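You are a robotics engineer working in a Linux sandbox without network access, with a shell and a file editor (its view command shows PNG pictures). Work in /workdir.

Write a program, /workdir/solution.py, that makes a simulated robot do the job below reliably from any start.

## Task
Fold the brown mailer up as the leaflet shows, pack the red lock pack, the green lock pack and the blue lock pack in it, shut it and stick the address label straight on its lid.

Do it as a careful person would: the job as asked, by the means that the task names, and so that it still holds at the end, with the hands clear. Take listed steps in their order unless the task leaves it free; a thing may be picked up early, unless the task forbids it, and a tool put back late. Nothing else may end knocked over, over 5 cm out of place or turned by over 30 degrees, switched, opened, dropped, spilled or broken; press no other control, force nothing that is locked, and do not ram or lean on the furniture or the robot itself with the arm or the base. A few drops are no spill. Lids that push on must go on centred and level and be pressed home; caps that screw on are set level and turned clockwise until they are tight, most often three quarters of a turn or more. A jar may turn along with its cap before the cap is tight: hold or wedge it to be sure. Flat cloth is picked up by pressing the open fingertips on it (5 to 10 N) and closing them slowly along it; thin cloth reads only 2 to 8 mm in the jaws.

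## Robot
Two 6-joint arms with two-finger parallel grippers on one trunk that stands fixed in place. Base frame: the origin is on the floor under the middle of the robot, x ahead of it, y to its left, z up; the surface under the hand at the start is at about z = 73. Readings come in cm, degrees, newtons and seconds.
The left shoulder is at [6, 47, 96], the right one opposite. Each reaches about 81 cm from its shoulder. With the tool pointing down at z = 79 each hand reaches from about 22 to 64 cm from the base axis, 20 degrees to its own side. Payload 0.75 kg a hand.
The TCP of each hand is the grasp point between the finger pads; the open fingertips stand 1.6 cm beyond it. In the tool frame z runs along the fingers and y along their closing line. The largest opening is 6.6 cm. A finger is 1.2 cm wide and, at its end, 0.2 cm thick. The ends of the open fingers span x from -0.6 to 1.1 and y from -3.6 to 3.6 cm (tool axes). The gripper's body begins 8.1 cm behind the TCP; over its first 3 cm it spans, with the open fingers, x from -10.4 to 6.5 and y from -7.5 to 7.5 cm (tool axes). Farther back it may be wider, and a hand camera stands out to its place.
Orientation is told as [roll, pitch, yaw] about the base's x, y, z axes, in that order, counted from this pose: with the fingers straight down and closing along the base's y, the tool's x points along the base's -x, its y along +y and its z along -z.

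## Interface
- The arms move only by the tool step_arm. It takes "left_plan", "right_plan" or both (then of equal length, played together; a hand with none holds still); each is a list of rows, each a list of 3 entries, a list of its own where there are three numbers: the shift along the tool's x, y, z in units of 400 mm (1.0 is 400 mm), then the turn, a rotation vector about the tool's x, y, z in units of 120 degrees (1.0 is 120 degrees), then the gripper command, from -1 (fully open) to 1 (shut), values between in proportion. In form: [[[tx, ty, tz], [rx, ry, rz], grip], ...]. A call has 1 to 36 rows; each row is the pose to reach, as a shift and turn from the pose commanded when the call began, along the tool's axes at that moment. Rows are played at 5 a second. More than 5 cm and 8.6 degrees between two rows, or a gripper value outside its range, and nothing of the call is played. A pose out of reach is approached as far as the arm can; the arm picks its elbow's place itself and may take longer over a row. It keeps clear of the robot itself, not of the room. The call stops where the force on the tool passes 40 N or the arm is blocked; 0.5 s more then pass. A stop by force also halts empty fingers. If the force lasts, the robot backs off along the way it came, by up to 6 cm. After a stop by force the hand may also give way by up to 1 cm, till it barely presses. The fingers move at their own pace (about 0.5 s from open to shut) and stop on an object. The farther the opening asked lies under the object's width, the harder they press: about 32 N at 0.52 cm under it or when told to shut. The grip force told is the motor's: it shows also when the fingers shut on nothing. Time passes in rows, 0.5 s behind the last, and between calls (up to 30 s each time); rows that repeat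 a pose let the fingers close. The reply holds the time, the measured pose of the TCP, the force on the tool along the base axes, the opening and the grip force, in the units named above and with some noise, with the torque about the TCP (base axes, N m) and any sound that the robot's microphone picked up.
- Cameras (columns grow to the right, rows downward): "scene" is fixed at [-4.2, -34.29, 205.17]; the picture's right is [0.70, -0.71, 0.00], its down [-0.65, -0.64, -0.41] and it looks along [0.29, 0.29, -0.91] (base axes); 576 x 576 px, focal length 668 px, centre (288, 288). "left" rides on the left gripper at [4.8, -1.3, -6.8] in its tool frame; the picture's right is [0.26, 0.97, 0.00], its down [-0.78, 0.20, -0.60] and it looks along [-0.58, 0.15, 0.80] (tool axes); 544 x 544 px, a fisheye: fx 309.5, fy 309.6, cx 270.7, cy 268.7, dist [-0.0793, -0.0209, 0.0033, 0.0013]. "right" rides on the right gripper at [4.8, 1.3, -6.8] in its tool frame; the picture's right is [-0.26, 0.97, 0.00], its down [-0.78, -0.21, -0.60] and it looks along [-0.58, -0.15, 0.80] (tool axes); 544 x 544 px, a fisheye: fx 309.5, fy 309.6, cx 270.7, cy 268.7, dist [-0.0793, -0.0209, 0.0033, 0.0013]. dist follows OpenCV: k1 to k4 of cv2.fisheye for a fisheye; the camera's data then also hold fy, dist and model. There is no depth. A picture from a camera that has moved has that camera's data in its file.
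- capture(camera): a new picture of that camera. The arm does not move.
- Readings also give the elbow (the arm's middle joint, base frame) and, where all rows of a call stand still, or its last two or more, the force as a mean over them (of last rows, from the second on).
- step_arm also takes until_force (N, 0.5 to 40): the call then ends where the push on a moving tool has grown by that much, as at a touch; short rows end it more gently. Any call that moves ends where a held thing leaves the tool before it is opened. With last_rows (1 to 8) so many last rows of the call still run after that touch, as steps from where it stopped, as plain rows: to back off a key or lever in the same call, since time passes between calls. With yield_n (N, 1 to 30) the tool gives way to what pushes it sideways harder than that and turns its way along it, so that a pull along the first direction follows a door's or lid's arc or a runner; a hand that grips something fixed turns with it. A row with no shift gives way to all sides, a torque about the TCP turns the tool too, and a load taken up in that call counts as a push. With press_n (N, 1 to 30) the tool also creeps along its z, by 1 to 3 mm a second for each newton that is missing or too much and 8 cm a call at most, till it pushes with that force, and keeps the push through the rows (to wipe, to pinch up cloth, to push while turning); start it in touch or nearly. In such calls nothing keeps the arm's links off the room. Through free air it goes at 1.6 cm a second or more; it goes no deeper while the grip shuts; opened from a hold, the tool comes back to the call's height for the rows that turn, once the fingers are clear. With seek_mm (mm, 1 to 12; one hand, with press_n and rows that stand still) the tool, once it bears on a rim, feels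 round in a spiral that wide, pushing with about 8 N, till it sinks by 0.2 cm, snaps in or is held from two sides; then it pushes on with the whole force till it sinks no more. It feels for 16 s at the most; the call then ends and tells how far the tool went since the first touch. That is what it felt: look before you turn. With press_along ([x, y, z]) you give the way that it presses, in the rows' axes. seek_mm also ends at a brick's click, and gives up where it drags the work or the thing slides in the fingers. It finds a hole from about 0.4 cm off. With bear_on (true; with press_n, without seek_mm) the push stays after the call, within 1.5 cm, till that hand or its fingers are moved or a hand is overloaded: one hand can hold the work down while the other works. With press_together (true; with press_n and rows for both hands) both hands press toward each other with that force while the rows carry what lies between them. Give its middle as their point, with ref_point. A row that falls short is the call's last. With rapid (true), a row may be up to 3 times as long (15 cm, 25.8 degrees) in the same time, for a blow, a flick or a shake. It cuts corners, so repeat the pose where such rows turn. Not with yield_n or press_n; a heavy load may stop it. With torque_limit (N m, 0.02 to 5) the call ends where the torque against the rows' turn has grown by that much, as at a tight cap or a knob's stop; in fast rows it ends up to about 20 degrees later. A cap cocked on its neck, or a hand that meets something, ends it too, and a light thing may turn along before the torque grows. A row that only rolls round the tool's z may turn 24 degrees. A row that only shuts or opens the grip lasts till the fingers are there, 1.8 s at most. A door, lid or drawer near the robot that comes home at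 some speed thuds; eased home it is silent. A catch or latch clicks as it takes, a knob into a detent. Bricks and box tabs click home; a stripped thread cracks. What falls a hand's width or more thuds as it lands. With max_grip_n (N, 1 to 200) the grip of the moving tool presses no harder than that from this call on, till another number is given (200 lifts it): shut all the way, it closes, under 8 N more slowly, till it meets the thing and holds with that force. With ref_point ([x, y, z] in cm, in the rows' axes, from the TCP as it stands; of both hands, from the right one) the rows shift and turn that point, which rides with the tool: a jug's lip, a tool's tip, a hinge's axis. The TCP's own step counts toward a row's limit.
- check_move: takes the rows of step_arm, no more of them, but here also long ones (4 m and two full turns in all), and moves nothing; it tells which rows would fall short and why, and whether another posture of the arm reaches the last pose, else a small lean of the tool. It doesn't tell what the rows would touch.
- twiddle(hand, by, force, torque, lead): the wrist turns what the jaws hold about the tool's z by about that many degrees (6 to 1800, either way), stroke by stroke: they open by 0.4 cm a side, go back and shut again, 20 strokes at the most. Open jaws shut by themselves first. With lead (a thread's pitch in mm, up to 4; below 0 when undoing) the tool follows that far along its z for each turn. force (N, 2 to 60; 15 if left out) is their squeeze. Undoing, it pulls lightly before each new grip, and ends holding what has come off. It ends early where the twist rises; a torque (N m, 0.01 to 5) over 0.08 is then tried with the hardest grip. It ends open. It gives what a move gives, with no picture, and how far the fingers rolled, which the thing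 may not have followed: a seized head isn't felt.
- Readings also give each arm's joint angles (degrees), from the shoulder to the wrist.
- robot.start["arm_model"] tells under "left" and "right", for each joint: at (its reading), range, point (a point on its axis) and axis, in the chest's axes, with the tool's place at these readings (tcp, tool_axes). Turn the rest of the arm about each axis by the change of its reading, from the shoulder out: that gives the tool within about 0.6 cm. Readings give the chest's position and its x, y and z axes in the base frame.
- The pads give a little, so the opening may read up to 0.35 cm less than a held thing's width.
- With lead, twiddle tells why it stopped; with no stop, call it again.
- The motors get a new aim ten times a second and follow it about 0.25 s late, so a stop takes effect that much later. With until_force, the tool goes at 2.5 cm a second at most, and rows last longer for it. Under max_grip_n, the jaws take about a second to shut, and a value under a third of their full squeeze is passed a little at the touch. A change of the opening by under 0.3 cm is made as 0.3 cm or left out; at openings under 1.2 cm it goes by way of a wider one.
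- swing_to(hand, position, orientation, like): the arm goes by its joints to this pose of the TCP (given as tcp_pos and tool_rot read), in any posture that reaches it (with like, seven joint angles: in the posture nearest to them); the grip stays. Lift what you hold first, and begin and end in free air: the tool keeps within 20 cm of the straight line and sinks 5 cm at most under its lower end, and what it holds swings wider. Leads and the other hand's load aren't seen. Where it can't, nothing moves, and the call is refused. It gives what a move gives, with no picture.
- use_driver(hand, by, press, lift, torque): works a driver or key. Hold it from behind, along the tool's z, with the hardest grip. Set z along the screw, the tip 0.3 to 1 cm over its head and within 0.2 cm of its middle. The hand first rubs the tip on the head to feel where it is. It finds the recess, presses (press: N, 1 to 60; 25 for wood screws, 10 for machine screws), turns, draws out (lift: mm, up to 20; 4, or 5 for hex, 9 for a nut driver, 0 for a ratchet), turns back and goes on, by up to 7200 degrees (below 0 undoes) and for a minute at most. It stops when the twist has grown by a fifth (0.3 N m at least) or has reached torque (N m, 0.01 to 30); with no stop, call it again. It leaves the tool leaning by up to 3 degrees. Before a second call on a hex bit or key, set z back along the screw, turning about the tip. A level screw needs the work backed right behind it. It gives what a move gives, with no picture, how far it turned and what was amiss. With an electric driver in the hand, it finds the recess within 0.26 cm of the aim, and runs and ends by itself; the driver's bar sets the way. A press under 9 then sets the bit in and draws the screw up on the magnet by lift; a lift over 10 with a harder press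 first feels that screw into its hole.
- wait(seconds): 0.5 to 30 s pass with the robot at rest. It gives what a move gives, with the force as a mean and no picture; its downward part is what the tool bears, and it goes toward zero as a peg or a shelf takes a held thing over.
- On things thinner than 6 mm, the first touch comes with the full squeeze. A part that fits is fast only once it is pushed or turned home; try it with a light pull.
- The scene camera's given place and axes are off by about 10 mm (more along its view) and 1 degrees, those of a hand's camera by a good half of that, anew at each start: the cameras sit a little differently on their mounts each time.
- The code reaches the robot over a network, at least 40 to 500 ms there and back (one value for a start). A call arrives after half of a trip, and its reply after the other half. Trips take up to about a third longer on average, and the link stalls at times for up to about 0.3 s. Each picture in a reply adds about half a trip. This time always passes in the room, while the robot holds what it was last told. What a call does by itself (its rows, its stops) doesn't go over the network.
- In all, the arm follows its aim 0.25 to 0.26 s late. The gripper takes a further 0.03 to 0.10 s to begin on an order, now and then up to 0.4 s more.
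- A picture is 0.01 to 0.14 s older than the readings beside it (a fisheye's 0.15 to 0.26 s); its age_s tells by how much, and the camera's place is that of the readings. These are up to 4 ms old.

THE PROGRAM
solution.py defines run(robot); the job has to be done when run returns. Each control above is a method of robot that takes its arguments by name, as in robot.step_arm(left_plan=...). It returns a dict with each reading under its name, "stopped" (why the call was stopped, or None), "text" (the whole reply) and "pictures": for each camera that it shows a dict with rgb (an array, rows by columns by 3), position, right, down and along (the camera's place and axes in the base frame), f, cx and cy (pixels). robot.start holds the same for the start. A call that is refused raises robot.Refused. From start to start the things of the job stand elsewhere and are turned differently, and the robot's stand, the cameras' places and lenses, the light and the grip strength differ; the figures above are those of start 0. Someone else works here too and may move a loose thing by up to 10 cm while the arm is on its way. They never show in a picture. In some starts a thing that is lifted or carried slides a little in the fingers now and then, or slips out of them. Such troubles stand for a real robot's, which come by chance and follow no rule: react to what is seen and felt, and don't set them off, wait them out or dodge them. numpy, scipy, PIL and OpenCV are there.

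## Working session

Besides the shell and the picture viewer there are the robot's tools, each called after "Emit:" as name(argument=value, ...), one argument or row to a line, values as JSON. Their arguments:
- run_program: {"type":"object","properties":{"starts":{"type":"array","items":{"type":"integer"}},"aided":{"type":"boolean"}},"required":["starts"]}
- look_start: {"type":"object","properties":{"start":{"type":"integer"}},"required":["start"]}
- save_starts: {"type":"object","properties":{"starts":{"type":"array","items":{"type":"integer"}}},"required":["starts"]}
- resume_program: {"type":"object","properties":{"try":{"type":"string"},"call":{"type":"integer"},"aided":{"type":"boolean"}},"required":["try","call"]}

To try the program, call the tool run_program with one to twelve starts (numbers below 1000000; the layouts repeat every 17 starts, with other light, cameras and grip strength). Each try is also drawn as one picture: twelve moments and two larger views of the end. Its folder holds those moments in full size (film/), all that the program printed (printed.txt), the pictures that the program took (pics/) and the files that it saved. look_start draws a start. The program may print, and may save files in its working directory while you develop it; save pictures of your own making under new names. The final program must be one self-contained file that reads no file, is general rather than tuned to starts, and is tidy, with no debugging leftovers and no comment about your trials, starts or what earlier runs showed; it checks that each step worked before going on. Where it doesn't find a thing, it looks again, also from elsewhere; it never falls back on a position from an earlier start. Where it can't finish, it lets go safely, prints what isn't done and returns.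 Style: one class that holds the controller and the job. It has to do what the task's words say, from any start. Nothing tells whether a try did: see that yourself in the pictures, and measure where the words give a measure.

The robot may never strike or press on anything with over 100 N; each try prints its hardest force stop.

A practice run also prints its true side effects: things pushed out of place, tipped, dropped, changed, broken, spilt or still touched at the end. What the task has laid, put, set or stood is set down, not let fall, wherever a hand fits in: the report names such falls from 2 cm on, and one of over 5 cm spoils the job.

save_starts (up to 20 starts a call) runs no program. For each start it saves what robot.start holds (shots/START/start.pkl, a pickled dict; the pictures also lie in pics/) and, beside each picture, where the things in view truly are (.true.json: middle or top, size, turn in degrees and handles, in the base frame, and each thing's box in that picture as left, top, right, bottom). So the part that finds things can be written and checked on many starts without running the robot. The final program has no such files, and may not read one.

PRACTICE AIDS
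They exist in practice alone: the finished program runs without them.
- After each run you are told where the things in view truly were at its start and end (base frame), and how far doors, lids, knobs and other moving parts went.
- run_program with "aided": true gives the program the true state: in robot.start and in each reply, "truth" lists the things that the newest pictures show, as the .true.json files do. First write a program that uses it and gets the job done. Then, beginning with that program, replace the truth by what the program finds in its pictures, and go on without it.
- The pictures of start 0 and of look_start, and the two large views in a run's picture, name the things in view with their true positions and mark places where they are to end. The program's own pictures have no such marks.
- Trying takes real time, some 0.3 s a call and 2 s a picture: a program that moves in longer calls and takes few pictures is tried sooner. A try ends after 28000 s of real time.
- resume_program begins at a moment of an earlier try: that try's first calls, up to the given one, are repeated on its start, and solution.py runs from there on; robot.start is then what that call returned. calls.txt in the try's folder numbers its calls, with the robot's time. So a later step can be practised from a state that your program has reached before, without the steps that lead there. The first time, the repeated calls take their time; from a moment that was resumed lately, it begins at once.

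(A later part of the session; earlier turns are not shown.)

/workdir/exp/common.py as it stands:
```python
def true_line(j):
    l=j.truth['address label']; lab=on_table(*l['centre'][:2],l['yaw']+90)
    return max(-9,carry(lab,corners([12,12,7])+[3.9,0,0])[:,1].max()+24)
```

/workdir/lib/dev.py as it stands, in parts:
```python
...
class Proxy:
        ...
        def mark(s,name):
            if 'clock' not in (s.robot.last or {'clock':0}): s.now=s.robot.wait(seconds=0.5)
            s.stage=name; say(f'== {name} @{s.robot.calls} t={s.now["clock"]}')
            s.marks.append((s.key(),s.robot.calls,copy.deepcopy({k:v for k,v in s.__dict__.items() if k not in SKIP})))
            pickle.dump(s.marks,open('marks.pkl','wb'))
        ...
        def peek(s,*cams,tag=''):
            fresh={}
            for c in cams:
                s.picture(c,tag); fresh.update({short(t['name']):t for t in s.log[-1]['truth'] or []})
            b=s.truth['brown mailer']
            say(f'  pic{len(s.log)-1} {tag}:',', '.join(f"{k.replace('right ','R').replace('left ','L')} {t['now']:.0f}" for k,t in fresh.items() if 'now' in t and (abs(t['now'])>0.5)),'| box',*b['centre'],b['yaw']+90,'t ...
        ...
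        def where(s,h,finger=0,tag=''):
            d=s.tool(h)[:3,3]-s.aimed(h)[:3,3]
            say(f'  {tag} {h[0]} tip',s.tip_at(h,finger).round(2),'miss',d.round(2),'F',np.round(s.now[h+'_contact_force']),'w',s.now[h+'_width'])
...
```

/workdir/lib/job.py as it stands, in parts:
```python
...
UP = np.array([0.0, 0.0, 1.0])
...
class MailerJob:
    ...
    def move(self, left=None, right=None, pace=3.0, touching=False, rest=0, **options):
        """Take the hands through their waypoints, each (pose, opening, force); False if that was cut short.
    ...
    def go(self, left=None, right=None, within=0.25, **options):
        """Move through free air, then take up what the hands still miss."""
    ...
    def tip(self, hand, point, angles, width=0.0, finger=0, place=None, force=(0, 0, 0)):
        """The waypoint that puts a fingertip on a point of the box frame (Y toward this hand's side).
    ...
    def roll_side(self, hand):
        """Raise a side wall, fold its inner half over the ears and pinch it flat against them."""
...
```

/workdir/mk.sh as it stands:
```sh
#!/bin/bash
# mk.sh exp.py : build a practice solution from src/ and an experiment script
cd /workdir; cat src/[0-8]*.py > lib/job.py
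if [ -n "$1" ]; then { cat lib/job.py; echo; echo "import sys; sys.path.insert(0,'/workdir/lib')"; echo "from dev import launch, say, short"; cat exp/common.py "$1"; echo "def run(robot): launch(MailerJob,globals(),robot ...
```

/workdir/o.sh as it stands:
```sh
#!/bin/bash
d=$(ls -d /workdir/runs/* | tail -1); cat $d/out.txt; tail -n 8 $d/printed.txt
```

```bash
cd /workdir && cat src/50_fold.py
```

```text
    # ------------------------------------------------------------------ folding

    def spot(self, name, point, **angles):
        """Where in the box frame a point of a panel of the flat blank is, with some creases at other angles."""
        return carry(self.panel_poses(frame(), {**self.fold, **angles})[NAMES.index(name)], point)

    def catch_edge(self, hand, place, edge, length, pitch=0, spin=0, gap=0.6):
        """Close one fingertip against a free edge while the other presses on the card; whether it grips.

        In the frame of this place the flap points toward the hand's own side.
        """
        def at(roll, height, press=0.0, push=0.0):
            point = [edge[0], edge[1] + gap - OPEN / 2, height + 0.55 * abs(sin(pitch))]
            return self.tip(hand, point, [roll, pitch, spin], OPEN, place=place, force=[0, -push, -press])

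        self.go(**{hand: [at(0, 5), at(0, 1.4)]})
        self.move(**{hand: [at(0, CARD), at(0, CARD, 10)]}, pace=0.7, touching=True)
        card = self.tip_at(hand, cos(spin))[2]
        self.move(**{hand: at(5, CARD, 10)}, touching=True)
        roll = np.clip(np.degrees((card - self.tip_at(hand, -cos(spin))[2] - 0.06) / (OPEN + 0.2)), -1, 4)
        self.move(**{hand: at(roll, CARD / 2, 16, 3)}, touching=True)
        self.play([{hand: (self.sent[hand], length - 1.8)}], max_grip_n=7)
        return self.now[hand + '_width'] > length - 1.3

    def roll_up(self, hand, place, edge, length, most, pitch=0, spin=0, gap=0.6):
        """Catch a flap's edge, roll it up as far as the arm reaches and let it go."""
        caught = self.catch_edge(hand, place, edge, length, pitch, spin, gap)
        start, width, force = self.aimed(hand), self.width[hand], self.force[hand]
        pivot = carry(place, [edge[0], SIDE[hand] * (edge[1] - length - 0.2), CARD / 2])

        def at(angle):
            rotation = turn(SIDE[hand] * angle * place[:3, 0])
            return frame(rotation, pivot - rotation @ pivot) @ start

        angle = caught * next((angle for angle in range(most, 20, -3) if self.strain(hand, at(angle)) < 0.3), 20)
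        if caught:
            steps = (1, 2, 3.5, 6, *np.linspace(10, angle, angle // 4))
            self.move(**{hand: [(at(step), width, force) for step in steps]}, touching=True, rest=4)
            caught = self.now[hand + '_width'] > width + 0.4
        say('   roll',angle,caught,self.now[hand + '_width'])
        self.move(**{hand: [(at(angle), OPEN, share * force) for share in (0.3, 0)]}, touching=True, max_grip_n=200)
        self.move(**{hand: [self.shifted(hand, 3 * UP), (frame(None, 7 * UP) @ start, OPEN, np.zeros(3))]}, touching=True)
        return angle * caught

    def fork(self, angle, point, width=OPEN):
        """The left hand's waypoint with its lower fingertip on a point of the lid, the back wall being at this angle."""
        spin = np.interp(angle + self.fold['lid'], [0, 36, 150], [0, 40, 93])
        return self.tip('left', self.spot('lid', point, back=angle), [58, 0, spin], width, finger=-1)

    def open_wing(self):
        """Crease the left wing till a finger fits under it."""
        for attempt in range(6):
            peak = self.fold['left wing'] + self.roll_up('left', self.box, (19.9, 13.6), 5.4, 44, pitch=-22)
            self.fold['left wing'] = max(self.fold['left wing'], 0.5 * (peak - 13))
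            self.park('left')
            self.look(loose={'left wing': 8})
            if self.fold['left wing'] > 12.5:
                return
        raise Failed('the lid could not be lifted off the table')

    def swing_back_wall(self, peak):
        """Push the back wall up to an angle with a finger behind the lid."""
        rest = self.fold['back']
        if rest < 15:
            x = 19.3
            self.go(left=[self.fork(0, [x, 16.5, z]) for z in (5, 0.7)])
            way = [self.fork(angle, [x, y, 0.45]) for angle, y in ((0, 14.5), (0, 9.0), (3, 8.4), (8, 7.6), (16, 7))]
        else:
            x = 18.2
            self.go(left=[self.fork(rest, [x, 17, z]) for z in (2, -2.0)])
            way = [self.fork(rest, [x, 8.5, -2.0])]
        way += [self.fork(angle, [x, 7, 0]) for angle in (*np.arange(max(30, rest + 5), peak, 8), peak)]
        self.move(left=way, pace=1.2, touching=True)

    def leave_lid(self, start, rest):
        """Let the back wall swing back to its rest and draw the fingers out sideways."""
        way = [self.fork(angle, [18.5, 7, 0]) for angle in np.arange(start, rest - 15, -8)]
        self.move(left=way + [self.fork(rest - 15, [18.5, 18, 0])], pace=2.0, touching=True)
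        self.fold['back'] = rest

    def bear_down(self, hand, pose, width, direction):
        """Push a wall over till the tool is at this pose, and give the crease time to set."""
        force = 8
        for _ in range(5):
            self.move(**{hand: (pose, width, force * direction)}, pace=1.0, touching=True)
            miss = self.tool(hand)[2, 3] - pose[2, 3]; say('   bear',force,miss,self.now[hand+'_contact_force'])
            if miss < 0.12:
                break
            force = min(force + 8 * miss, 26)
        self.peek(hand)
        self.now = self.robot.wait(seconds=10)
        self.peek(hand); self.where(hand)

    def lid_pinch(self, wall, lid, width):
        """The left hand's waypoint with its far pad flat on the back of the lid."""
        place = self.box @ frame(turn([0, 90 - wall - lid, 0]), self.spot('back', [12.2, 0, CARD / 2], back=wall))
        return self.tip('left', [CARD / 2 + 0.1, 7, 6], [54, 0, 90], width, -1, place)

    def set_back_wall(self, peak=147):
        """Overbend the back wall by pressing the upright lid down on it, which leaves the lid leaning back."""
        self.swing_back_wall(88)
        self.move(left=[self.lid_pinch(92, 0, width) for width in (5, 0.3)], pace=1.0, touching=True)
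        self.grip('left', 0); self.where('left'); self.peek('left')
        way = [self.lid_pinch(wall, 98 - wall, 0.3)[0] for wall in np.linspace(98, peak, 8)]
        self.move(left=[(pose, 0.0, np.zeros(3)) for pose in way[:-1]], pace=1.0, touching=True)
        self.bear_down('left', way[-1], 0.0, -UP)
        self.move(left=[(pose, 0.0, np.zeros(3)) for pose in way[:-4:-1]], pace=1.5, touching=True)
        self.move(left=[self.lid_pinch(118, -26, 2.5), self.lid_pinch(100, -30, 5)], pace=1.5, touching=True)
        self.fold.update(back=0.6 * peak, lid=-23)
        self.move(left=[self.fork(self.fold['back'], [18.5, y, -2]) for y in (7, 18)], pace=2.0, touching=True)

    def front_hook(self, angle, reach, drop=0.0, width=2.0):
        """The right hand's waypoint with its near fingertip behind the front wall."""
        point = [3.2, 5.9 + reach * cos(angle), CARD / 2 + reach * sin(angle) - drop]
        lean = np.interp(angle, [20, 60, 150], [2, 14, 8])
        return self.tip('right', point, [lean, 17, 0], width, -1, self.box @ frame(turn([0, 0, -90])))

    def sweep_front_wall(self, peak):
        """Hook the front wall's edge and push it over."""
        rest = self.fold['front']
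        drop = min(1.3, 6.3 * sin(rest) - 0.6)
        self.go(right=[self.front_hook(rest, 7.0, down, OPEN) for down in (-4, drop + 0.7 * sin(rest))])
        self.play([{'right': (self.sent['right'], 3.0)}], max_grip_n=4)
        width = self.now['right_width']; self.where('right',-1); self.where('left'); self.peek('right')
        reach = 7.1 - (OPEN - width) / 2
        way = [self.front_hook(angle, reach, drop - 0.6 * max(0, sin(angle) - sin(rest)), width) for angle in np.arange(rest + 2, 58, 5)]
        self.move(right=[(pose, 3.0, force) for pose, _, force in way], pace=0.8, touching=True); self.where('right',-1); self.where('left'); self.peek('right')
        way = [self.front_hook(angle, 5.0, width=3.0) for angle in np.linspace(72, peak, 8)]
        self.move(right=way, pace=1.0, touching=True, rest=12, max_grip_n=200); self.where('right',-1); self.peek('right')
        way = [self.front_hook(angle, 5.0, width=3.0) for angle in np.linspace(peak, 70, 6)] + [self.front_hook(70, 5, -6, 3.0)]
        self.move(right=way, pace=1.5, touching=True)
        self.fold['front'] = 0.58 * peak

    def ear_push(self, hand, wall, angle, lift=0.0):
        """The waypoint with the shut fingertips on the outside of an ear.

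        The left ears are pushed low, to spare the walls, which nothing holds up yet.
        """
        name, back, low = f'{hand} {wall} ear', wall == 'back', hand == 'left'
        ahead = np.interp(angle, [-45, 0, 15, 70, 130], [0, 12, 14, -16, -20] if back else [-6, -12, -12, -6, -4])
        leans = [44, 46, 48] if low else [46, 30, 18] if back else [18, 18, 18]
        lean, height, reach = (np.interp(angle, [15, 80, 130], values)
                               for values in (leans, [7.4, 8.6, 8.2] if low else [8, 9.6, 9.8], [13.5, 13.1, 13.0]))
        upright = np.interp(angle, [-10, 15, 80], [self.fold[wall], 97, 94]) if low else 90
        point = self.spot(name, [height if back else -height, SIDE[hand] * reach, -0.3], **{wall: upright, name: max(angle, -40)})
        point[0] += np.sign(point[0]) * max(0, -40 - angle) / 10
        return self.tip(hand, point * [1, SIDE[hand], 1] + lift * np.array([0, sin(lean), cos(lean)]), [lean, ahead, 0])

    def sweep_ear(self, hand, wall, peak=145):
        """Push an ear in, past its place."""
        name = f'{hand} {wall} ear'
        start = self.fold[name] - 25
        self.move(**{hand: [self.ear_push(hand, wall, start, lift) for lift in (8, 0)]})
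        self.move(**{hand: [self.ear_push(hand, wall, angle) for angle in np.linspace(start + 16, peak, 13)]},
                  pace=1.2, touching=True, rest=8); self.peek(OTHER[hand],hand)
        self.move(**{hand: [self.ear_push(hand, wall, angle, lift) for angle, lift in ((100, 0), (70, 0.5), (60, 8))]},
                  touching=True)
        self.fold[name] = 0.56 * peak

    def open_side(self, hand):
        """Crease a side's inner wall till a finger fits under its edge."""
        name = f'{hand} inner'
        for attempt in range(6):
            peak = self.fold[name] + self.roll_up(hand, self.box, (-0.8, 22.55), 6.25, 44, pitch=-6, spin=180, gap=0.45)
            self.fold[name] = max(self.fold[name], 0.5 * (peak - 13))
            self.park(hand)
            self.look(loose={name: 8})
            if self.fold[name] > 12.5:
                return
        raise Failed(f'the {hand} side wall could not be lifted off the table')

    def side_touch(self, hand, y, z, lean, width, finger):
        """The waypoint with a fingertip here in the cross-section of this hand's side wall."""
        return self.tip(hand, [-0.8, y, z], [lean, np.interp(lean, [0, 25], [-14, -8]), 0], width, finger)

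    def straddle(self, height, width, press=0):
        """The right hand's waypoint with one finger on the base and the other outside the front wall."""
        return self.tip('right', [-2.3, 5, height], [19, 3, -90], width, 1, force=-press * UP)

    def wall_pinch(self, height, width, place=None, press=0):
        """The left hand's waypoint astride the finished left wall."""
        return self.tip('left', [-2, 9, height], [0, -15, 0], width, place=place, force=-press * UP)

    def grasp_box(self):
        """Take hold of the finished left wall."""
        self.go(left=[self.wall_pinch(height, 4.5) for height in (11, 7.5)])
        self.move(left=self.wall_pinch(1.6, 4.5), pace=1.5)
        self.move(left=self.wall_pinch(1.6, 0), touching=True, rest=3)
        return 0.5 < self.now['left_width'] < 1.3

    def release_box(self):
        self.move(left=[self.wall_pinch(height, 3) for height in (1.6, 1.6, 1.6, 10)], touching=True)

    def roll_side(self, hand):
        """Raise a side wall, fold its inner half over the ears and pinch it flat against them."""
        def follow(points, pace=1.0):
            self.move(**{hand: [self.side_touch(hand, *point) for point in points]}, pace=pace, touching=True, rest=1)
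            self.where(hand,points[-1][-1],np.round(points[-1][:2],1)); self.peek(hand)

        self.go(**{hand: [self.side_touch(hand, 23.3, z, 52, OPEN, -1) for z in (6, 0.75)]})
        arc = [(9.33 + 8.15 * cos(angle), CARD / 2 + 8.15 * sin(angle), np.interp(angle, [10, 90], [52, 30]), OPEN, -1)
               for angle in (12, 24, 38, 52, 66, 80, 93)]
        follow([(17.6, 0.6, 52, OPEN, -1)] + arc[:2])
        follow(arc[2:4])
        follow(arc[4:] + [(y, z, 30, OPEN, -1) for y, z in ((8.0, 7.7), (7.4, 7.2), (6.9, 6.7))])
        follow([(6.7, 6.7, 25, 0.4, -1)], 0.4)
        follow([(5.8, 6.7, -6, 0.4, 1)])
        follow([(5.7, 6.7, -12, 2.5, 1), (5.6, 6.7, -11, OPEN, 1)], 0.3)
        follow([(5.4, 5.6, 10, OPEN, 1), (5.3, 4.8, 3, 4.6, 1)], 0.8)
        if hand == 'left':
            self.move(right=self.straddle(CARD, 4.3, 14), touching=True, rest=1)
        follow([(5.9, 3.6, 0, 3.7, 1), (6.9, 2.2, 0, 2.8, 1), (7.3, 1.3, 0, 2.6, 1)], 0.6)
        follow([(8.95, 1.6, 0, 0, 0)], 0.15)
        flat = self.now[hand + '_width'] < 1.1
        self.move(**{hand: [self.side_touch(hand, 9, z, 0, 3.5, 0) for z in (1.6, 1.6, 1.6, 10)]}, touching=True)
        return flat

    def latch(self, hand):
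        """Press on the side wall's ridge till its tabs click into the base."""
        def at(height, press=0):
            return self.tip(hand, [0.5, 9, height], [10, 0, -90], 5.5, force=-press * UP)

        self.go(**{hand: [at(11), at(7.6)]})
        self.move(**{hand: [at(6.5), at(6.5, 20)]}, pace=0.6, touching=True, rest=2)
        clicked = 'click' in self.now['text']
        self.unhold(hand)
        return clicked
```

Emit:
resume_program(
  try="067_start4",
  call=311,
  aided=true,
)

```text
start 4: the program ran to its end; ended at 773 s after 50 calls; force stops 0; side effects: order box left side is still touched; order box left inner is still touched; picture: runs/069_start4/film.png
truly, at the start (base frame, cm): brown mailer middle [28.7, -3.6, 73.1], turned -103.0 degrees; red lock pack middle [26.3, 26.7, 74.0], turned -96.0 degrees; brown mailer inside top [29.1, -3.6, 73.3], turned -103.0 degrees; green lock pack middle [37.5, 25.1, 74.0], turned 89.0 degrees; blue lock pack middle [45.9, 14.7, 74.0], turned -88.0 degrees; address label middle [49.5, -35.0, 80.5], turned -111.0 degrees; brown mailer left inner wall middle [33.1, 15.4, 73.1], turned to 0.0 degrees (shut 90.0, open 0.0); brown mailer left wall top middle [32.3, 12.0, 73.1], turned to 0.0 degrees (shut 90.0, open 0.0); brown mailer left back ear middle [40.0, 5.7, 73.1], turned to 0.0 degrees (shut 90.0, open 0.0); brown mailer left outer wall middle [31.5, 8.6, 73.1], turned to -0.0 degrees (shut 90.0, open 0.0); brown mailer right back ear middle [34.7, -16.9, 73.1], turned to 0.0 degrees (shut 90.0, open 0.0); brown mailer left lid wing middle [48.6, 2.6, 73.1], turned to 0.0 degrees (shut 90.0, open 0.0); brown mailer right outer wall middle [25.8, -15.7, 73.1],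 turned to -0.0 degrees (shut 90.0, open 0.0); brown mailer right wall top middle [25.0, -19.1, 73.1], turned to 0.0 degrees (shut 90.0, open 0.0); brown mailer back wall middle [37.5, -5.6, 73.1], turned to -0.0 degrees (shut 90.0, open 0.0); brown mailer right inner wall middle [24.3, -22.5, 73.1], turned to 0.0 degrees (shut 90.0, open 0.0)
truly, at the end (base frame, cm): brown mailer middle [35.6, 8.3, 73.3], turned -89.0 degrees; red lock pack middle [55.7, 18.9, 76.0], turned 180.0 degrees; brown mailer inside top [36.0, 8.3, 73.4], turned -89.0 degrees; green lock pack middle [55.7, 19.8, 74.0], turned -179.0 degrees; blue lock pack middle [56.9, 27.0, 74.0], turned 0.0 degrees; address label middle [49.5, -35.0, 80.5], turned -111.0 degrees; brown mailer left front ear middle [32.3, 17.3, 76.3], turned to 89.5 degrees (shut 90.0, open 0.0); brown mailer left outer wall middle [35.5, 17.6, 76.5], turned to 89.7 degrees (shut 90.0, open 0.0); brown mailer left inner wall middle [35.5, 17.0, 76.6], turned to 99.0 degrees (shut 90.0, open 0.0); brown mailer left wall top middle [35.5, 17.3, 79.7], turned to 81.4 degrees (shut 90.0, open 0.0); brown mailer left back ear middle [38.9, 17.3, 76.4], turned to 89.5 degrees (shut 90.0, open 0.0); brown mailer right wall top middle [35.8, -0.7, 79.6], turned to 69.5 degrees (shut 90.0, open 0.0); brown mailer right lid wing middle [45.2, -2.2, 84.3], turned to 0.0 degrees (shut 90.0, open 0.0); brown mailer right inner wall middle [35.8, -0.3, 76.7], turned to 108.8 degrees (shut 90.0, open 0.0); brown mailer front wall middle [29.8, 8.2, 76.4], turned to 90.5 degrees (shut 90.0, open 0.0); brown mailer right outer wall middle [35.8, -1.1, 76.4], turned to 89.9 degrees (shut 90.0, open 0.0)
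truly, parts that move: brown mailer left inner wall turns from 90 (shut) to 0 (open) degrees: 0 at the start, 0 to 99 on the way, 99 at the end; brown mailer left wall top turns from 90 (shut) to 0 (open) degrees: 0 at the start, 0 to 83 on the way, 81.4 at the end; brown mailer left back ear turns from 90 (shut) to 0 (open) degrees: 0 at the start, 0 to 89.8 on the way, 89.5 at the end; brown mailer left outer wall turns from 90 (shut) to 0 (open) degrees: -0 at the start, -0 to 90.3 on the way, 89.7 at the end; brown mailer right back ear turns from 90 (shut) to 0 (open) degrees: 0 at the start, -42.3 to 139.5 on the way, 89.6 at the end; brown mailer left lid wing turns from 90 (shut) to 0 (open) degrees: 0 at the start, 0 to 8.2 on the way, 8.2 at the end; brown mailer right outer wall turns from 90 (shut) to 0 (open) degrees: -0 at the start, -0 to 90.4 on the way, 89.9 at the end; brown mailer right wall top turns from 90 (shut) to 0 (open) degrees: 0 at the start, 0 to 97.8 on the way, 69.5 at the end
```

```bash
cd /workdir && ./o.sh; cat src/30_hands.py lib/dev.py
```

```text
resumed 0.01 067_start4 pressed
  look1 [38.5  3.3] 1.8 err [ 0.3  0.3 -0.2] good 715/812 lid -32/-32 Rinner 26/24 Rfront ear -11/-11 Rback ear -43/None
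True
   l tip [-1.99  9.12  1.57] miss [ 0.    0.11 -0.03] F [ 2. -3.  5.] w 0.82
  look2 [35.8  8.2] -0.3 err [ 0.3  0.3 -0.3] good 342/390 lid -32/-32 Rinner 26/None Rfront ear -12/-11 Rback ear -43/None
== moved @321 t=695.5
   ?322 {'r platform': 0.2}
  pic4 : Lfront ear 90, Linner 98, Louter 90, Rfront ear 156, Ltop 82, Lback ear 90, front 91, Rtop 1, back 88, Rback ear -42 | box 35.6 8.3 73.2 0.0 tilt 1
   ?328 {'r reach': 0.0}
  pic6 : Lfront ear 90, Linner 98, Louter 90, Rback ear 140, Ltop 82, Lback ear 90, Rfront ear 88, back 88 | box 35.9 8.4 73.3 2.0 tilt 1
   ?331 {'r reach': 0.2}
  look7 [36.   8.7] 0.5 err [ 0.4  0.4 -0.5] good 353/385 Rfront ear 88/88 Rback ear 78/None lid -32/-32 Rinner 25/None
== right ears @334 t=726.0
  [16.8  3.5] r tip [-0.68 17.04  3.19] miss [ 0.14 -0.23 -0.28] F [-0. -2. -8.] w 6.6
  pic8 : Lfront ear 90, Linner 98, Louter 90, Rinner 26, Ltop 83, Rtop 3, Lback ear 90, Router 12, Rfront ear 88, Rback ear 77 | box 35.7 8.3 73.6 1.0 tilt 2
  [14.3  6.6] r tip [-0.34 14.84  6.28] miss [ 0.47 -0.46 -0.31] F [ 0. -2. -6.] w 6.6
  pic9 : Lfront ear 90, Linner 98, Louter 90, Rinner 31, Ltop 83, Rtop 6, Lback ear 90, Router 39, Rfront ear 88, Rback ear 82 | box 36.0 8.6 73.5 2.0 tilt 2
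  [6.9 6.7] r tip [0.02 7.24 6.9 ] miss [ 0.82 -0.34  0.2 ] F [ -7. -12.   7.] w 6.6
  pic10 : Lfront ear 90, Louter 90, Linner 99, Rinner 47, Ltop 82, Rtop 48, Lback ear 90, Router 90, Rfront ear 90, Rback ear 90, front 90 | box 36.4 9.0 73.2 2.0 tilt 0
  [6.7 6.7] r tip [-0.57  6.77  7.1 ] miss [ 0.22 -0.07  0.4 ] F [ 3.  5. -2.] w 0.41
  pic11 : Lfront ear 90, Rinner 48, Louter 90, Linner 99, Rtop 45, Ltop 82, Lback ear 90, Router 85, Rfront ear 89, Rback ear 89 | box 35.8 8.5 73.2 2.0 tilt 0
  [5.8 6.7] r tip [-0.6   5.68  6.83] miss [0.2  0.1  0.13] F [ -8. -16.   3.] w 0.44
  pic12 : Lfront ear 90, Rinner 49, Louter 90, Linner 99, Ltop 82, Rtop 46, Lback ear 90, Router 89, Rfront ear 90, Rback ear 89 | box 35.8 8.5 73.2 2.0 tilt 0
  [5.6 6.7] r tip [-0.68  5.47  6.87] miss [0.11 0.14 0.19] F [ 8. 19. -1.] w 6.6
  pic13 : Lfront ear 90, Louter 90, Linner 99, Rtop 46, Rinner 50, Ltop 82, Lback ear 90, Router 87, Rfront ear 89, Rback ear 89 | box 35.8 8.4 73.2 1.0 tilt 0
  [5.3 4.8] r tip [-0.62  5.11  4.9 ] miss [0.17 0.19 0.11] F [ -7. -12.   3.] w 4.62
  pic14 : Lfront ear 90, Rtop 65, Rinner 53, Louter 90, Linner 99, Ltop 82, Router 90, Rfront ear 90, Rback ear 90, Lback ear 90 | box 35.8 8.4 73.2 1.0 tilt 0
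  [7.3 1.3] r tip [-0.6   7.06  1.61] miss [0.19 0.25 0.31] F [3. 6. 6.] w 2.58
  pic15 : Lfront ear 90, Rinner 63, Router 89, Louter 90, Linner 99, Rfront ear 90, Rtop 98, Ltop 82, Rback ear 89, Lback ear 90 | box 35.7 8.3 73.2 1.0 tilt 0
  [9.  1.6] r tip [-0.36  9.01  1.83] miss [ 0.42 -0.05  0.23] F [ 8. 15. -2.] w 0.82
  pic16 : Rinner 110, Router 90, Lfront ear 90, Louter 90, Linner 99, Rfront ear 90, Rtop 70, Ltop 82, Rback ear 90, Lback ear 90 | box 35.9 8.6 73.2 1.0 tilt 0
True
False
  pic17 : Lfront ear 90, Louter 90, Linner 99, Ltop 81, Rtop 70, Rinner 109, front 90, Router 90, Rback ear 90 | box 35.6 8.3 73.3 1.0 tilt 0
== boxed @361 t=773.4
end @361 t=773.4

    # ------------------------------------------------------------------ common moves

    def home(self, hand):
        """Beside and above the mailer, with all of it in the hand camera's view."""
        return self.tip(hand, [2, 18, 20], [25, 0, 80], OPEN, place=on_table(max(31, self.box[0, 3]), self.line, 0))

    def park(self, *hands):
        self.move(**{hand: self.home(hand) for hand in hands or SIDE}, pace=4.0, rest=1)

    def rise(self, hand, height=4.0, width=None):
        self.move(**{hand: self.shifted(hand, height * UP, width)}, touching=True)

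    def strain(self, hand, pose):
        """How far a pose lies out of the arm's easy reach or too near the platform, in cm."""
        joints = self.solve(hand, pose)
        distance, angle = apart(self.forward(hand, joints), pose)
        x, _, z = carry(pose, np.concatenate(self.hand_blocks(OPEN))).T
        cramped = np.maximum([22 - joints[2], 22 - joints[4], abs(joints[5]) - 160], 0).sum() / 10
        return distance + angle / 5 + cramped + max(0, np.minimum(20.3 - x, 86 - z).max())

    def look(self, hands=SIDE, loose=None, span=4, views=None):
        """Follow the box and its loose creases (name: how unsure) in new pictures; gives the matched edges."""
        loose = loose or {}
        for wide in (False, True, True):
            views, box, fold = views or [self.picture(hand) for hand in hands], self.box, dict(self.fold)
            for reach, grain in [(12, 2.0)] * wide + [(span, 1.0)] * (span > 0):
                box = self.search(views, fold, box, reach, np.arange(-2, 2.1, 0.5 / grain) * reach * grain, grain)
                for name in loose:
                    fold[name] = self.scan(views, box, fold, name) if loose[name] > 9 else fold[name]
            box, fold, _, edges = self.track(views, box, fold, loose)
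            if edges['good'][edges['free']].mean() > 0.55:
                self.box, self.fold = box, fold
                return edges
            say('   poor look',edges['good'][edges['free']].mean())
            if wide:
                self.park(*hands)
                views = None
        raise Failed('the mailer was lost from sight')

    def hold(self, hand, point, angles, press=16, above=5.0):
        """Press the card on the table with the shut fingertips."""
        self.move(**{hand: [self.tip(hand, [*point, z], angles) for z in (above, 1.2)]})
        self.move(**{hand: [self.tip(hand, [*point, CARD], angles, force=-force * UP) for force in (0, press)]},
                  pace=1.0, touching=True)

    def clamp(self, hand, point=(0.5, 20), width=OPEN, press=20):
        """Press this hand's side wall on the table with both open fingertips, so that the blank cannot turn."""
        def at(tilt, height, force=0):
            return self.tip(hand, [*point, height], [10, tilt, -90], width, force=-force * UP)

        self.move(**{hand: [at(4, 6), at(4, 1.5)]})
        heights = []
        for tilt in (4, -4):
            self.move(**{hand: [at(tilt, 0.55), at(tilt, 0.55, 10)]}, pace=1.0, touching=True)
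            heights.append(min(self.tip_at(hand, finger)[2] for finger in (-1, 1)))
        tilt = np.clip(np.degrees((heights[1] - heights[0]) / (width + 0.2)), -3, 3)
        self.move(**{hand: at(tilt, np.mean(heights), press)}, touching=True)
        say('   clamp',hand,np.round(heights,2),round(tilt,1),[round(self.tip_at(hand,f)[2],2) for f in (1,-1)],self.now[hand+'_contact_force'],self.now[hand+'_torque'])

    def unhold(self, hand, shift=(0, 0, 5)):
        self.move(**{hand: [self.shifted(hand, 0.3 * UP), self.shifted(hand, shift)]}, touching=True)

    def drag(self, goal, spots):
        """Slide the flat blank to a place under one fingertip of each hand."""
        start, ways = self.box, {}
        self.move(**{hand: [self.tip(hand, [*spots[hand], z], [0, 0, 0]) for z in (6, 1.2)] for hand in SIDE})
        for hand in SIDE:
            poses = [self.tip(hand, [*spots[hand], CARD], [0, 0, 0], place=between(start, goal, share))[0]
                     for share in (0, 0, 0, 0.33, 0.67, 1)]
            along = unit(poses[-1][:3, 3] - poses[0][:3, 3])
            ways[hand] = [(pose, 0.0, force) for pose, force in zip(poses, [0 * UP, -12 * UP] + [5 * along - 12 * UP] * 4)]
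        self.move(**ways, pace=1.2, touching=True)
        self.box = goal
        self.move(**{hand: [self.shifted(hand, z * UP) for z in (0.5, 6)] for hand in SIDE}, touching=True)

    def bring(self, x, spots, within=0.7):
        """Slide the mailer square in front of the robot, this far ahead."""
        goal = on_table(x, self.line, 0)
        for _ in range(4):
            if np.max(np.divide(apart(self.box, goal), [within, 3 * within])) < 1:
                return
            self.drag(goal, spots)
            self.park()
            self.look()
        raise Failed('the mailer could not be brought into place')
"""Practice harness: logging, truth, resuming."""
import pickle, glob, copy, builtins, time, traceback, numpy as np
from scipy.spatial.transform import Rotation
np.set_printoptions(precision=2,suppress=True,linewidth=200)
def say(*a):
    with open('out.txt','a') as f: builtins.print(*a,file=f)
SKIP=('at','watch','wanted','truth','trace','robot','now','panel_map','rim_panel','rim_point','rim_along','rings','log','marks')
SHORT={'front wall':'front','back wall':'back','tuck flap':'tuck','lid wing':'wing','outer wall':'outer','wall top':'top','inner wall':'inner'}
def short(n):
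    n=n.replace('brown mailer ','')
    for k,v in SHORT.items(): n=n.replace(k,v)
    return n
class Proxy:
    def __init__(s,r): s.r=r; s.start=r.start; s.Refused=r.Refused; s.calls=0; s.last=None; s.job=None
    def __getattr__(s,k):
        f=getattr(s.r,k)
        def g(**kw):
            o=f(**kw); s.calls+=1; s.last=o
            if 'clock' in o: s.reading=o
            for t in o.get('truth') or []: s.job.truth[short(t['name'])]=t
            if k!='capture':
                extra=[l[:170] for l in o['text'].split('\n') if l.strip() and not l.startswith(('clock','left_','right_','chest','left joints','right joints','stops so'))]
                if extra and k!='check_move': say(f'   !{s.calls} [{o.get("clock")}]',*extra)
            return o
        return g
def harness(Job,G):
    class Dev(Job):
        def __init__(s,robot):
            p=Proxy(robot); p.job=s; s.truth={}; s.log=[]; s.trace=[]; s.marks=[]; s.stage=None; s.verbose=False; s.wanted=[]; s.watch=None
            if robot.start.get('clock',0)>0:
                s.robot=p; s.now=robot.start; s.prepare_blank(); key=s.key(); best=None
                for f in sorted(glob.glob('/workdir/runs/*/marks.pkl')):
                    for k,calls,st in pickle.load(open(f,'rb')):
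                        d=np.abs(k-key).max()
                        if best is None or d<=best[0]+1e-9: best=(d,calls,st,f)
                s.force={h:np.zeros(3) for h in G['SIDE']}; s.bend={h:np.zeros(6) for h in G['SIDE']}; s.__dict__.update(best[2]); p.calls=best[1]; say('resumed',round(best[0],2),best[3][14:-10],s.stage)
            else: super().__init__(p)
            for t in robot.start.get('truth') or []: s.truth[short(t['name'])]=t
        def play(s,rows,**kw):
            if s.verbose:
                cmd={}
                for h in rows[0]:
                    q=s.joints(h); cmd[h]=[]
                    for r in rows: q=s.solve(h,r[h][0],q); cmd[h].append(q)
            ok=super().play(rows,**kw)
            s.check(rows)
            if s.watch: s.watch()
            if s.verbose: s.trace.append(dict(ok=ok,cmd=cmd,q={h:s.joints(h) for h in cmd},aim=dict(s.aim),sag=dict(s.sag),slack=dict(s.slack),F={h:s.now[h+'_contact_force']+s.now[h+'_torque'] for h in cmd}))
            return ok
        def lead(s,hand,pose,force):
            c=super().lead(hand,pose,force); s.wanted.append((hand,pose,G['apart'](s.aimed(hand),pose))); return c
        def check(s,rows):
            worst={}; n=len(rows[0])
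            for i,(h,p,(d,a)) in enumerate(s.wanted):
                w=rows[min(i//n,len(rows)-1)][h][1]; B=s.hand_blocks(w); P=G['carry'](p,np.concatenate(B)); body=P[np.concatenate(B)[:,2]<0]
                for k,v in (('reach',d+a/5-0.15),('table',73.5-body[:,2].min()),('platform',np.minimum(19.5-P[:,0],85.2-P[:,2]).max()),('leaflet',np.minimum(P[:,0]-60.5-0.3*(P[:,2]-73),20-P[:,1]).max())):
                    if v>0: worst[h[0]+' '+k]=round(float(max(v,worst.get(h[0]+' '+k,0))),1)
            if worst: say(f'   ?{s.robot.calls}',worst)
            s.wanted=[]
        def key(s): return np.r_[s.now['clock'],s.now['left_tcp_pos'],s.now['right_tcp_pos'],s.now['left_tool_rot'],s.now['right_tool_rot']]
        def mark(s,name):
            if 'clock' not in (s.robot.last or {'clock':0}): s.now=s.robot.wait(seconds=0.5)
            s.stage=name; say(f'== {name} @{s.robot.calls} t={s.now["clock"]}')
            s.marks.append((s.key(),s.robot.calls,copy.deepcopy({k:v for k,v in s.__dict__.items() if k not in SKIP})))
            pickle.dump(s.marks,open('marks.pkl','wb'))
        def picture(s,hand,tag=''):
            o=s.robot.capture(camera=hand); shot=o['pictures'][hand]
            s.log.append(dict(cam=hand,tag=tag or s.stage,pic=shot,truth=o.get('truth'),now={k:v for k,v in s.now.items() if k not in('pictures','truth','arm_model','text')},
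                state=copy.deepcopy({k:v for k,v in s.__dict__.items() if k not in SKIP})))
            return s.develop(hand,shot) if hand!='scene' else None
        def peek(s,*cams,tag=''):
            fresh={}
            for c in cams:
                s.picture(c,tag); fresh.update({short(t['name']):t for t in s.log[-1]['truth'] or []})
            b=s.truth['brown mailer']
            say(f'  pic{len(s.log)-1} {tag}:',', '.join(f"{k.replace('right ','R').replace('left ','L')} {t['now']:.0f}" for k,t in fresh.items() if 'now' in t and (abs(t['now'])>0.5)),'| box',*b['centre'],b['yaw']+90,'tilt',b['tilt'])
        def look(s,hands=('left','right'),loose=None,span=4,views=None):
            n=len(s.log); e=super().look(hands,loose,span,views); b=s.truth.get('brown mailer'); T={}
            for x in s.log[n:]: T.update({short(t['name']):t.get('now') for t in x['truth'] or []})
            err=np.r_[s.box[:2,3]-b['centre'][:2],G['heading'](s.box)-b['yaw']-90].round(1) if b and 'brown mailer' in T else ''
            say(f'  look{len(s.log)-1}',s.box[:2,3].round(1),round(G['heading'](s.box),1),'err',err,f"good {e['good'].sum()}/{len(e['good'])}",*[f"{k.replace('right ','R').replace('left ','L')} {s.fold[k]:.0f}/{T.get(k) if T.get(k) is None else round(T[k])}" for k in loose or {}])
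            return e
        def true_box(s):
            b=s.truth['brown mailer']; s.box=G['on_table'](*b['centre'][:2],b['yaw']+90)
        def where(s,h,finger=0,tag=''):
            d=s.tool(h)[:3,3]-s.aimed(h)[:3,3]
            say(f'  {tag} {h[0]} tip',s.tip_at(h,finger).round(2),'miss',d.round(2),'F',np.round(s.now[h+'_contact_force']),'w',s.now[h+'_width'])
        def finish(s):
            pickle.dump(s.log,open('log.pkl','wb')); pickle.dump(s.trace,open('trace.pkl','wb')); say(f'end @{s.robot.calls} t={s.now["clock"]}')
    return Dev
def launch(Job,G,robot,script):
    j=harness(Job,G)(robot)
    try: script(j)
    except Exception: say(traceback.format_exc()[-1500:])
    finally: j.finish()
def offline(Job,e):
    """A job object in the state of a logged picture."""
    j=Job.__new__(Job); j.prepare_blank(); j.__dict__.update(copy.deepcopy(e['state'])); j.now=e['now']; return j
```

```bash
cd /workdir && python3 lib/view.py - "[12,13,14,15,16,17]" 3 480; cat runs/069_start4/calls.txt | tail -12
```

```text
350 755.0 s step_arm
351 755.2 s capture
352 756.9 s step_arm
353 757.2 s capture
354 760.5 s step_arm
355 764.9 s step_arm
356 765.9 s step_arm
357 766.9 s step_arm
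358 769.5 s step_arm
359 771.7 s step_arm
360 772.0 s capture
361 773.4 s wait
```

View /workdir/tmp/a.png

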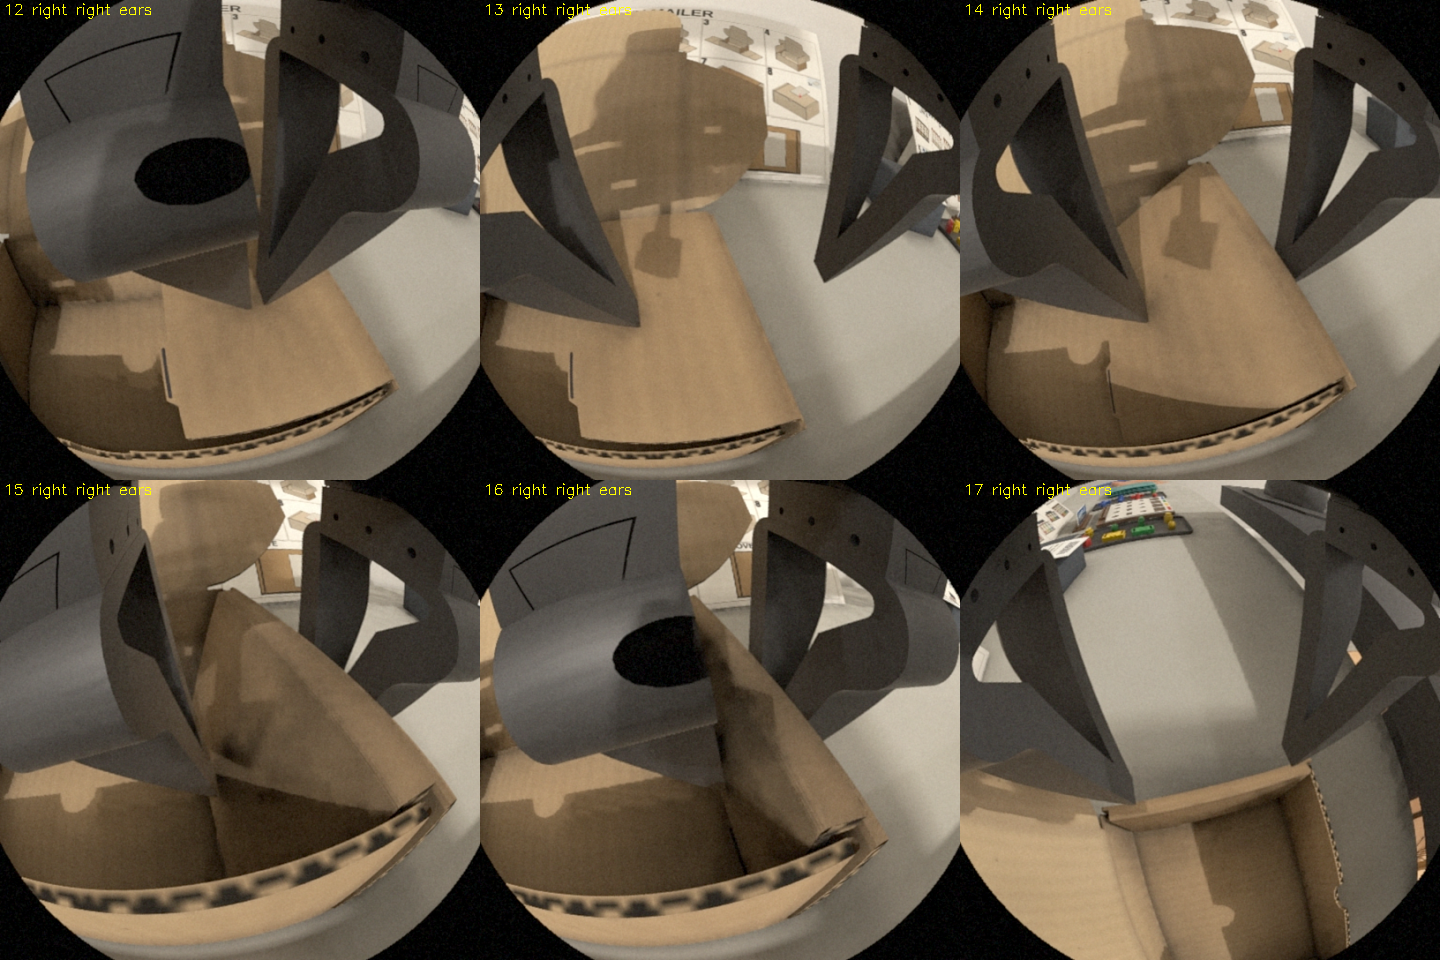

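View /workdir/runs/069_start4/film.png

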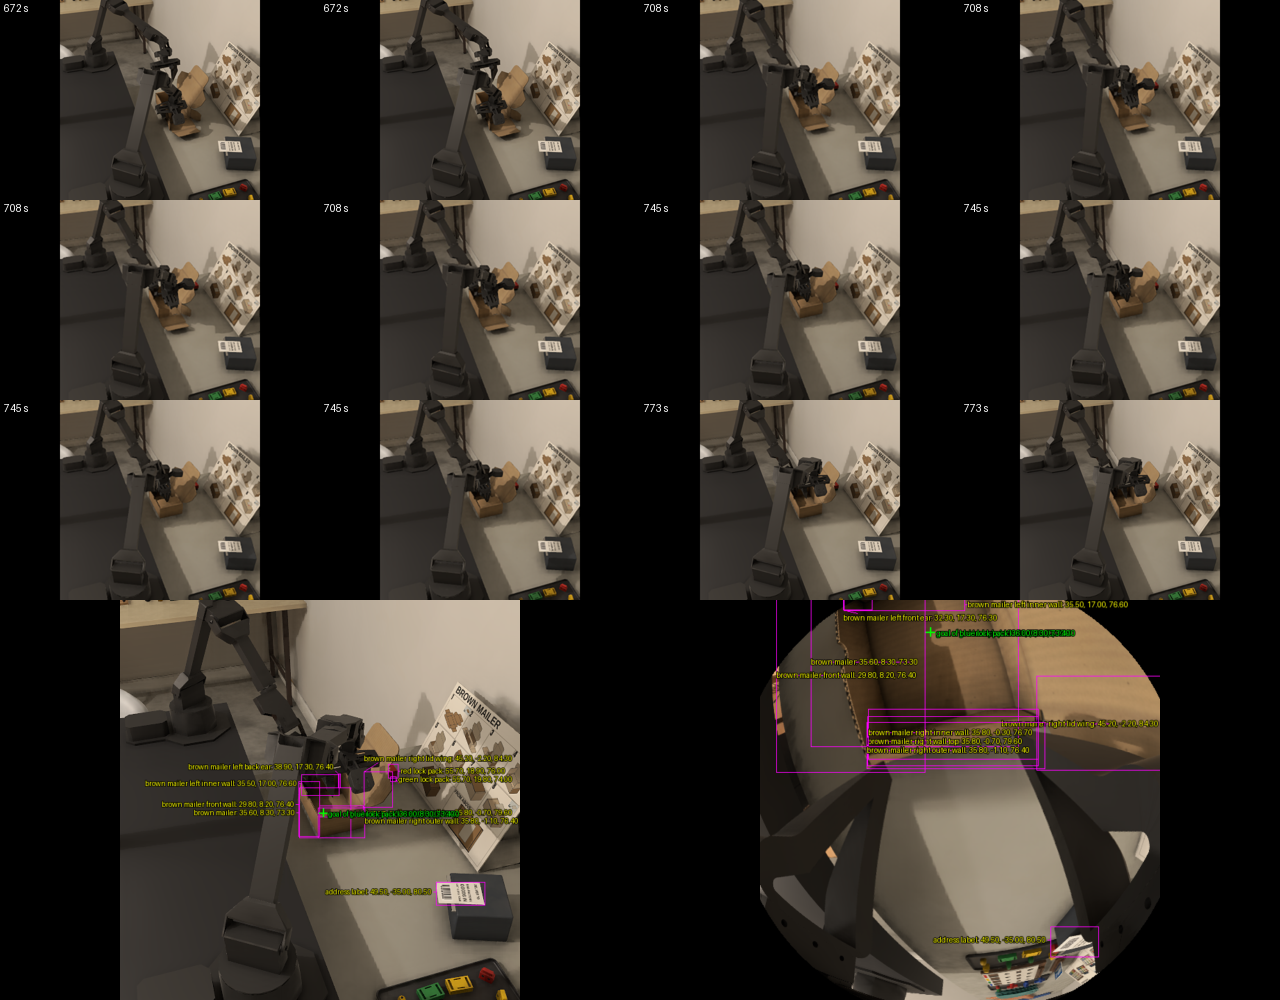

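```bash
cd /workdir && cat runs/067_start4/out.txt | tail -20; cat exp/e34.py; cat > exp/e37.py <<'E'
def script(j):
    h='right'
    if j.stage=='right ears':
        pk=j.peek; j.peek=lambda *a,**k:None
        say(j.roll_side(h)); del j.peek; j.mark('rolled R')
    if j.stage=='rolled R':
        def at(height, press=0):
            return j.tip(h, [0.5, 9, height], [10, 0, -90], 5.5, force=-press * UP)
        j.go(**{h:[at(11),at(7.6)]}); j.where(h); j.peek(h,'left')
        for p in (0,8,16,24):
            j.move(**{h:at(6.5,p)},pace=0.6,touching=True,rest=2); j.where(h,1); j.where(h,-1); j.peek(h)
        j.mark('p')
E
./mk.sh exp/e37.py
```

```text
resumed 0.03 066_start4 rolled
  pic0 : Ltop 77, Rfront ear -11, Linner 102, Louter 90, front 91, Lback ear 90, Router 1, Lwing 8, Rtop 1, back 85, Rback ear -42, Rinner 24 | box 38.2 3.0 73.1 2.0 tilt 0
   l tip [0.4  9.08 6.42] miss [-0.09  0.08 -0.18] F [ 1. -1.  4.] w 5.3
  pic1 : Ltop 78, Linner 101, Louter 90, Rfront ear -11, Lback ear 90, front 91, Router 1, Lwing 8, Rtop 1, back 85, Rback ear -42, Rinner 24 | box 38.2 3.0 73.1 2.0 tilt 0
   !301 [662.0] heard: click, click
   l tip [0.41 9.08 6.38] miss [-0.09  0.08 -0.22] F [ 4. -4. 14.] w 5.3
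  pic2 : Ltop 81, Linner 99, Louter 90, Rfront ear -11, Lback ear 90, front 91, Router 1, Lwing 8, Rtop 1, back 88, Rback ear -42, lid -32 | box 38.2 3.0 73.1 2.0 tilt 0
   l tip [0.47 9.15 6.36] miss [-0.03  0.15 -0.24] F [ 3. -3. 17.] w 5.51
  pic3 : Ltop 81, Linner 98, Louter 90, Rfront ear -11, Lback ear 90, front 91, Router 1, Lwing 8, Rtop 1, back 88, Rback ear -42, lid -32 | box 38.2 3.0 73.1 2.0 tilt 0
   l tip [0.46 9.17 6.35] miss [-0.04  0.17 -0.25] F [ 6. -5. 25.] w 5.54
  pic4 : Ltop 81, Linner 98, Louter 90, Rfront ear -11, Lback ear 90, front 91, Router 1, Lwing 8, Rtop 1, back 88, Rback ear -42, lid -32 | box 38.2 3.0 73.1 2.0 tilt 0
   l tip [0.46 9.17 6.34] miss [-0.04  0.17 -0.26] F [ 3. -3. 32.] w 5.54
  pic5 : Ltop 81, Linner 98, Louter 90, Rfront ear -11, Lback ear 90, front 91, Router 1, Lwing 8, Rtop 1, back 88, Rback ear -42, lid -32 | box 38.2 3.0 73.1 2.0 tilt 0
  pic6 : Rfront ear -11, front 91, Ltop 81, Router 1, Lwing 8, Linner 98, Louter 90, Rtop 1, back 88, lid -32, Rback ear -42, Rinner 24 | box 38.2 3.0 73.1 2.0 tilt 0
== pressed @311 t=673.5
end @311 t=673.5
def script(j):
    h='left'; o='right'
    j.true_box()
    def P(z,F=0,x=0.5,w=5.5): return j.tip(h,[x,9.0,z],[10,0,-90],w,force=(0,0,-F))
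    j.go(**{h:[P(11),P(7.8)]}); j.peek(h)
    for F in (0,8,16,24,32):
        j.move(**{h:P(6.6,F)},pace=0.5,touching=True,rest=2); j.where(h); j.peek(h)
    j.unhold(h); j.peek(h); j.mark('pressed')
```

Emit:
resume_program(
  try="069_start4",
  call=334,
  aided=true,
)

```text
start 4: the program ran to its end; ended at 773 s after 25 calls; force stops 0; side effects: order box right roll is still touched; order box left side is still touched; order box left inner is still touched; picture: runs/070_start4/film.png
truly, at the start (base frame, cm): brown mailer middle [28.7, -3.6, 73.1], turned -103.0 degrees; red lock pack middle [26.3, 26.7, 74.0], turned -96.0 degrees; brown mailer inside top [29.1, -3.6, 73.3], turned -103.0 degrees; green lock pack middle [37.5, 25.1, 74.0], turned 89.0 degrees; blue lock pack middle [45.9, 14.7, 74.0], turned -88.0 degrees; address label middle [49.5, -35.0, 80.5], turned -111.0 degrees; brown mailer left inner wall middle [33.1, 15.4, 73.1], turned to 0.0 degrees (shut 90.0, open 0.0); brown mailer left wall top middle [32.3, 12.0, 73.1], turned to 0.0 degrees (shut 90.0, open 0.0); brown mailer left back ear middle [40.0, 5.7, 73.1], turned to 0.0 degrees (shut 90.0, open 0.0); brown mailer left outer wall middle [31.5, 8.6, 73.1], turned to -0.0 degrees (shut 90.0, open 0.0); brown mailer right back ear middle [34.7, -16.9, 73.1], turned to 0.0 degrees (shut 90.0, open 0.0); brown mailer left lid wing middle [48.6, 2.6, 73.1], turned to 0.0 degrees (shut 90.0, open 0.0); brown mailer right outer wall middle [25.8, -15.7, 73.1], turned to -0.0 degrees (shut 90.0, open 0.0); brown mailer right wall top middle [25.0, -19.1, 73.1], turned to 0.0 degrees (shut 90.0, open 0.0); brown mailer back wall middle [37.5, -5.6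, 73.1], turned to -0.0 degrees (shut 90.0, open 0.0); brown mailer right inner wall middle [24.3, -22.5, 73.1], turned to 0.0 degrees (shut 90.0, open 0.0)
truly, at the end (base frame, cm): brown mailer middle [35.7, 8.4, 73.2], turned -89.0 degrees; red lock pack middle [55.7, 18.9, 76.0], turned 180.0 degrees; brown mailer inside top [36.1, 8.4, 73.4], turned -89.0 degrees; green lock pack middle [55.7, 19.8, 74.0], turned -179.0 degrees; address label middle [49.5, -35.0, 80.5], turned -111.0 degrees; brown mailer left front ear middle [32.3, 17.3, 76.3], turned to 89.5 degrees (shut 90.0, open 0.0); brown mailer right wall top middle [35.8, -0.7, 79.6], turned to 70.3 degrees (shut 90.0, open 0.0); brown mailer left outer wall middle [35.6, 17.7, 76.5], turned to 89.7 degrees (shut 90.0, open 0.0); brown mailer left inner wall middle [35.6, 17.0, 76.6], turned to 99.1 degrees (shut 90.0, open 0.0); brown mailer left wall top middle [35.6, 17.3, 79.7], turned to 81.3 degrees (shut 90.0, open 0.0); brown mailer right inner wall middle [35.8, -0.3, 76.6], turned to 108.0 degrees (shut 90.0, open 0.0); brown mailer right outer wall middle [35.8, -1.0, 76.3], turned to 89.8 degrees (shut 90.0, open 0.0); brown mailer right back ear middle [39.2, -0.6, 76.3], turned to 89.5 degrees (shut 90.0, open 0.0); brown mailer right lid wing middle [45.3, -2.1, 84.2], turned to 0.0 degrees (shut 90.0, open 0.0); brown mailer front wall middle [29.8, 8.3, 76.4], turned to 90.5 degrees (shut 90.0, open 0.0); brown mailer back wall middle [41.7, 8.4, 76.4], turned to 87.5 degrees (shut 90.0, open 0.0)
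truly, parts that move: brown mailer left inner wall turns from 90 (shut) to 0 (open) degrees: 0 at the start, 0 to 99.1 on the way, 99.1 at the end; brown mailer left wall top turns from 90 (shut) to 0 (open) degrees: 0 at the start, 0 to 83 on the way, 81.3 at the end; brown mailer left back ear turns from 90 (shut) to 0 (open) degrees: 0 at the start, 0 to 0 on the way, 0 at the end; brown mailer left outer wall turns from 90 (shut) to 0 (open) degrees: -0 at the start, -0 to 90.3 on the way, 89.7 at the end; brown mailer right back ear turns from 90 (shut) to 0 (open) degrees: 0 at the start, -42.3 to 139.5 on the way, 89.5 at the end; brown mailer left lid wing turns from 90 (shut) to 0 (open) degrees: 0 at the start, 0 to 8.3 on the way, 8.3 at the end; brown mailer right outer wall turns from 90 (shut) to 0 (open) degrees: -0 at the start, -0 to 90.4 on the way, 89.8 at the end; brown mailer right wall top turns from 90 (shut) to 0 (open) degrees: 0 at the start, 0 to 98.5 on the way, 70.3 at the end
```

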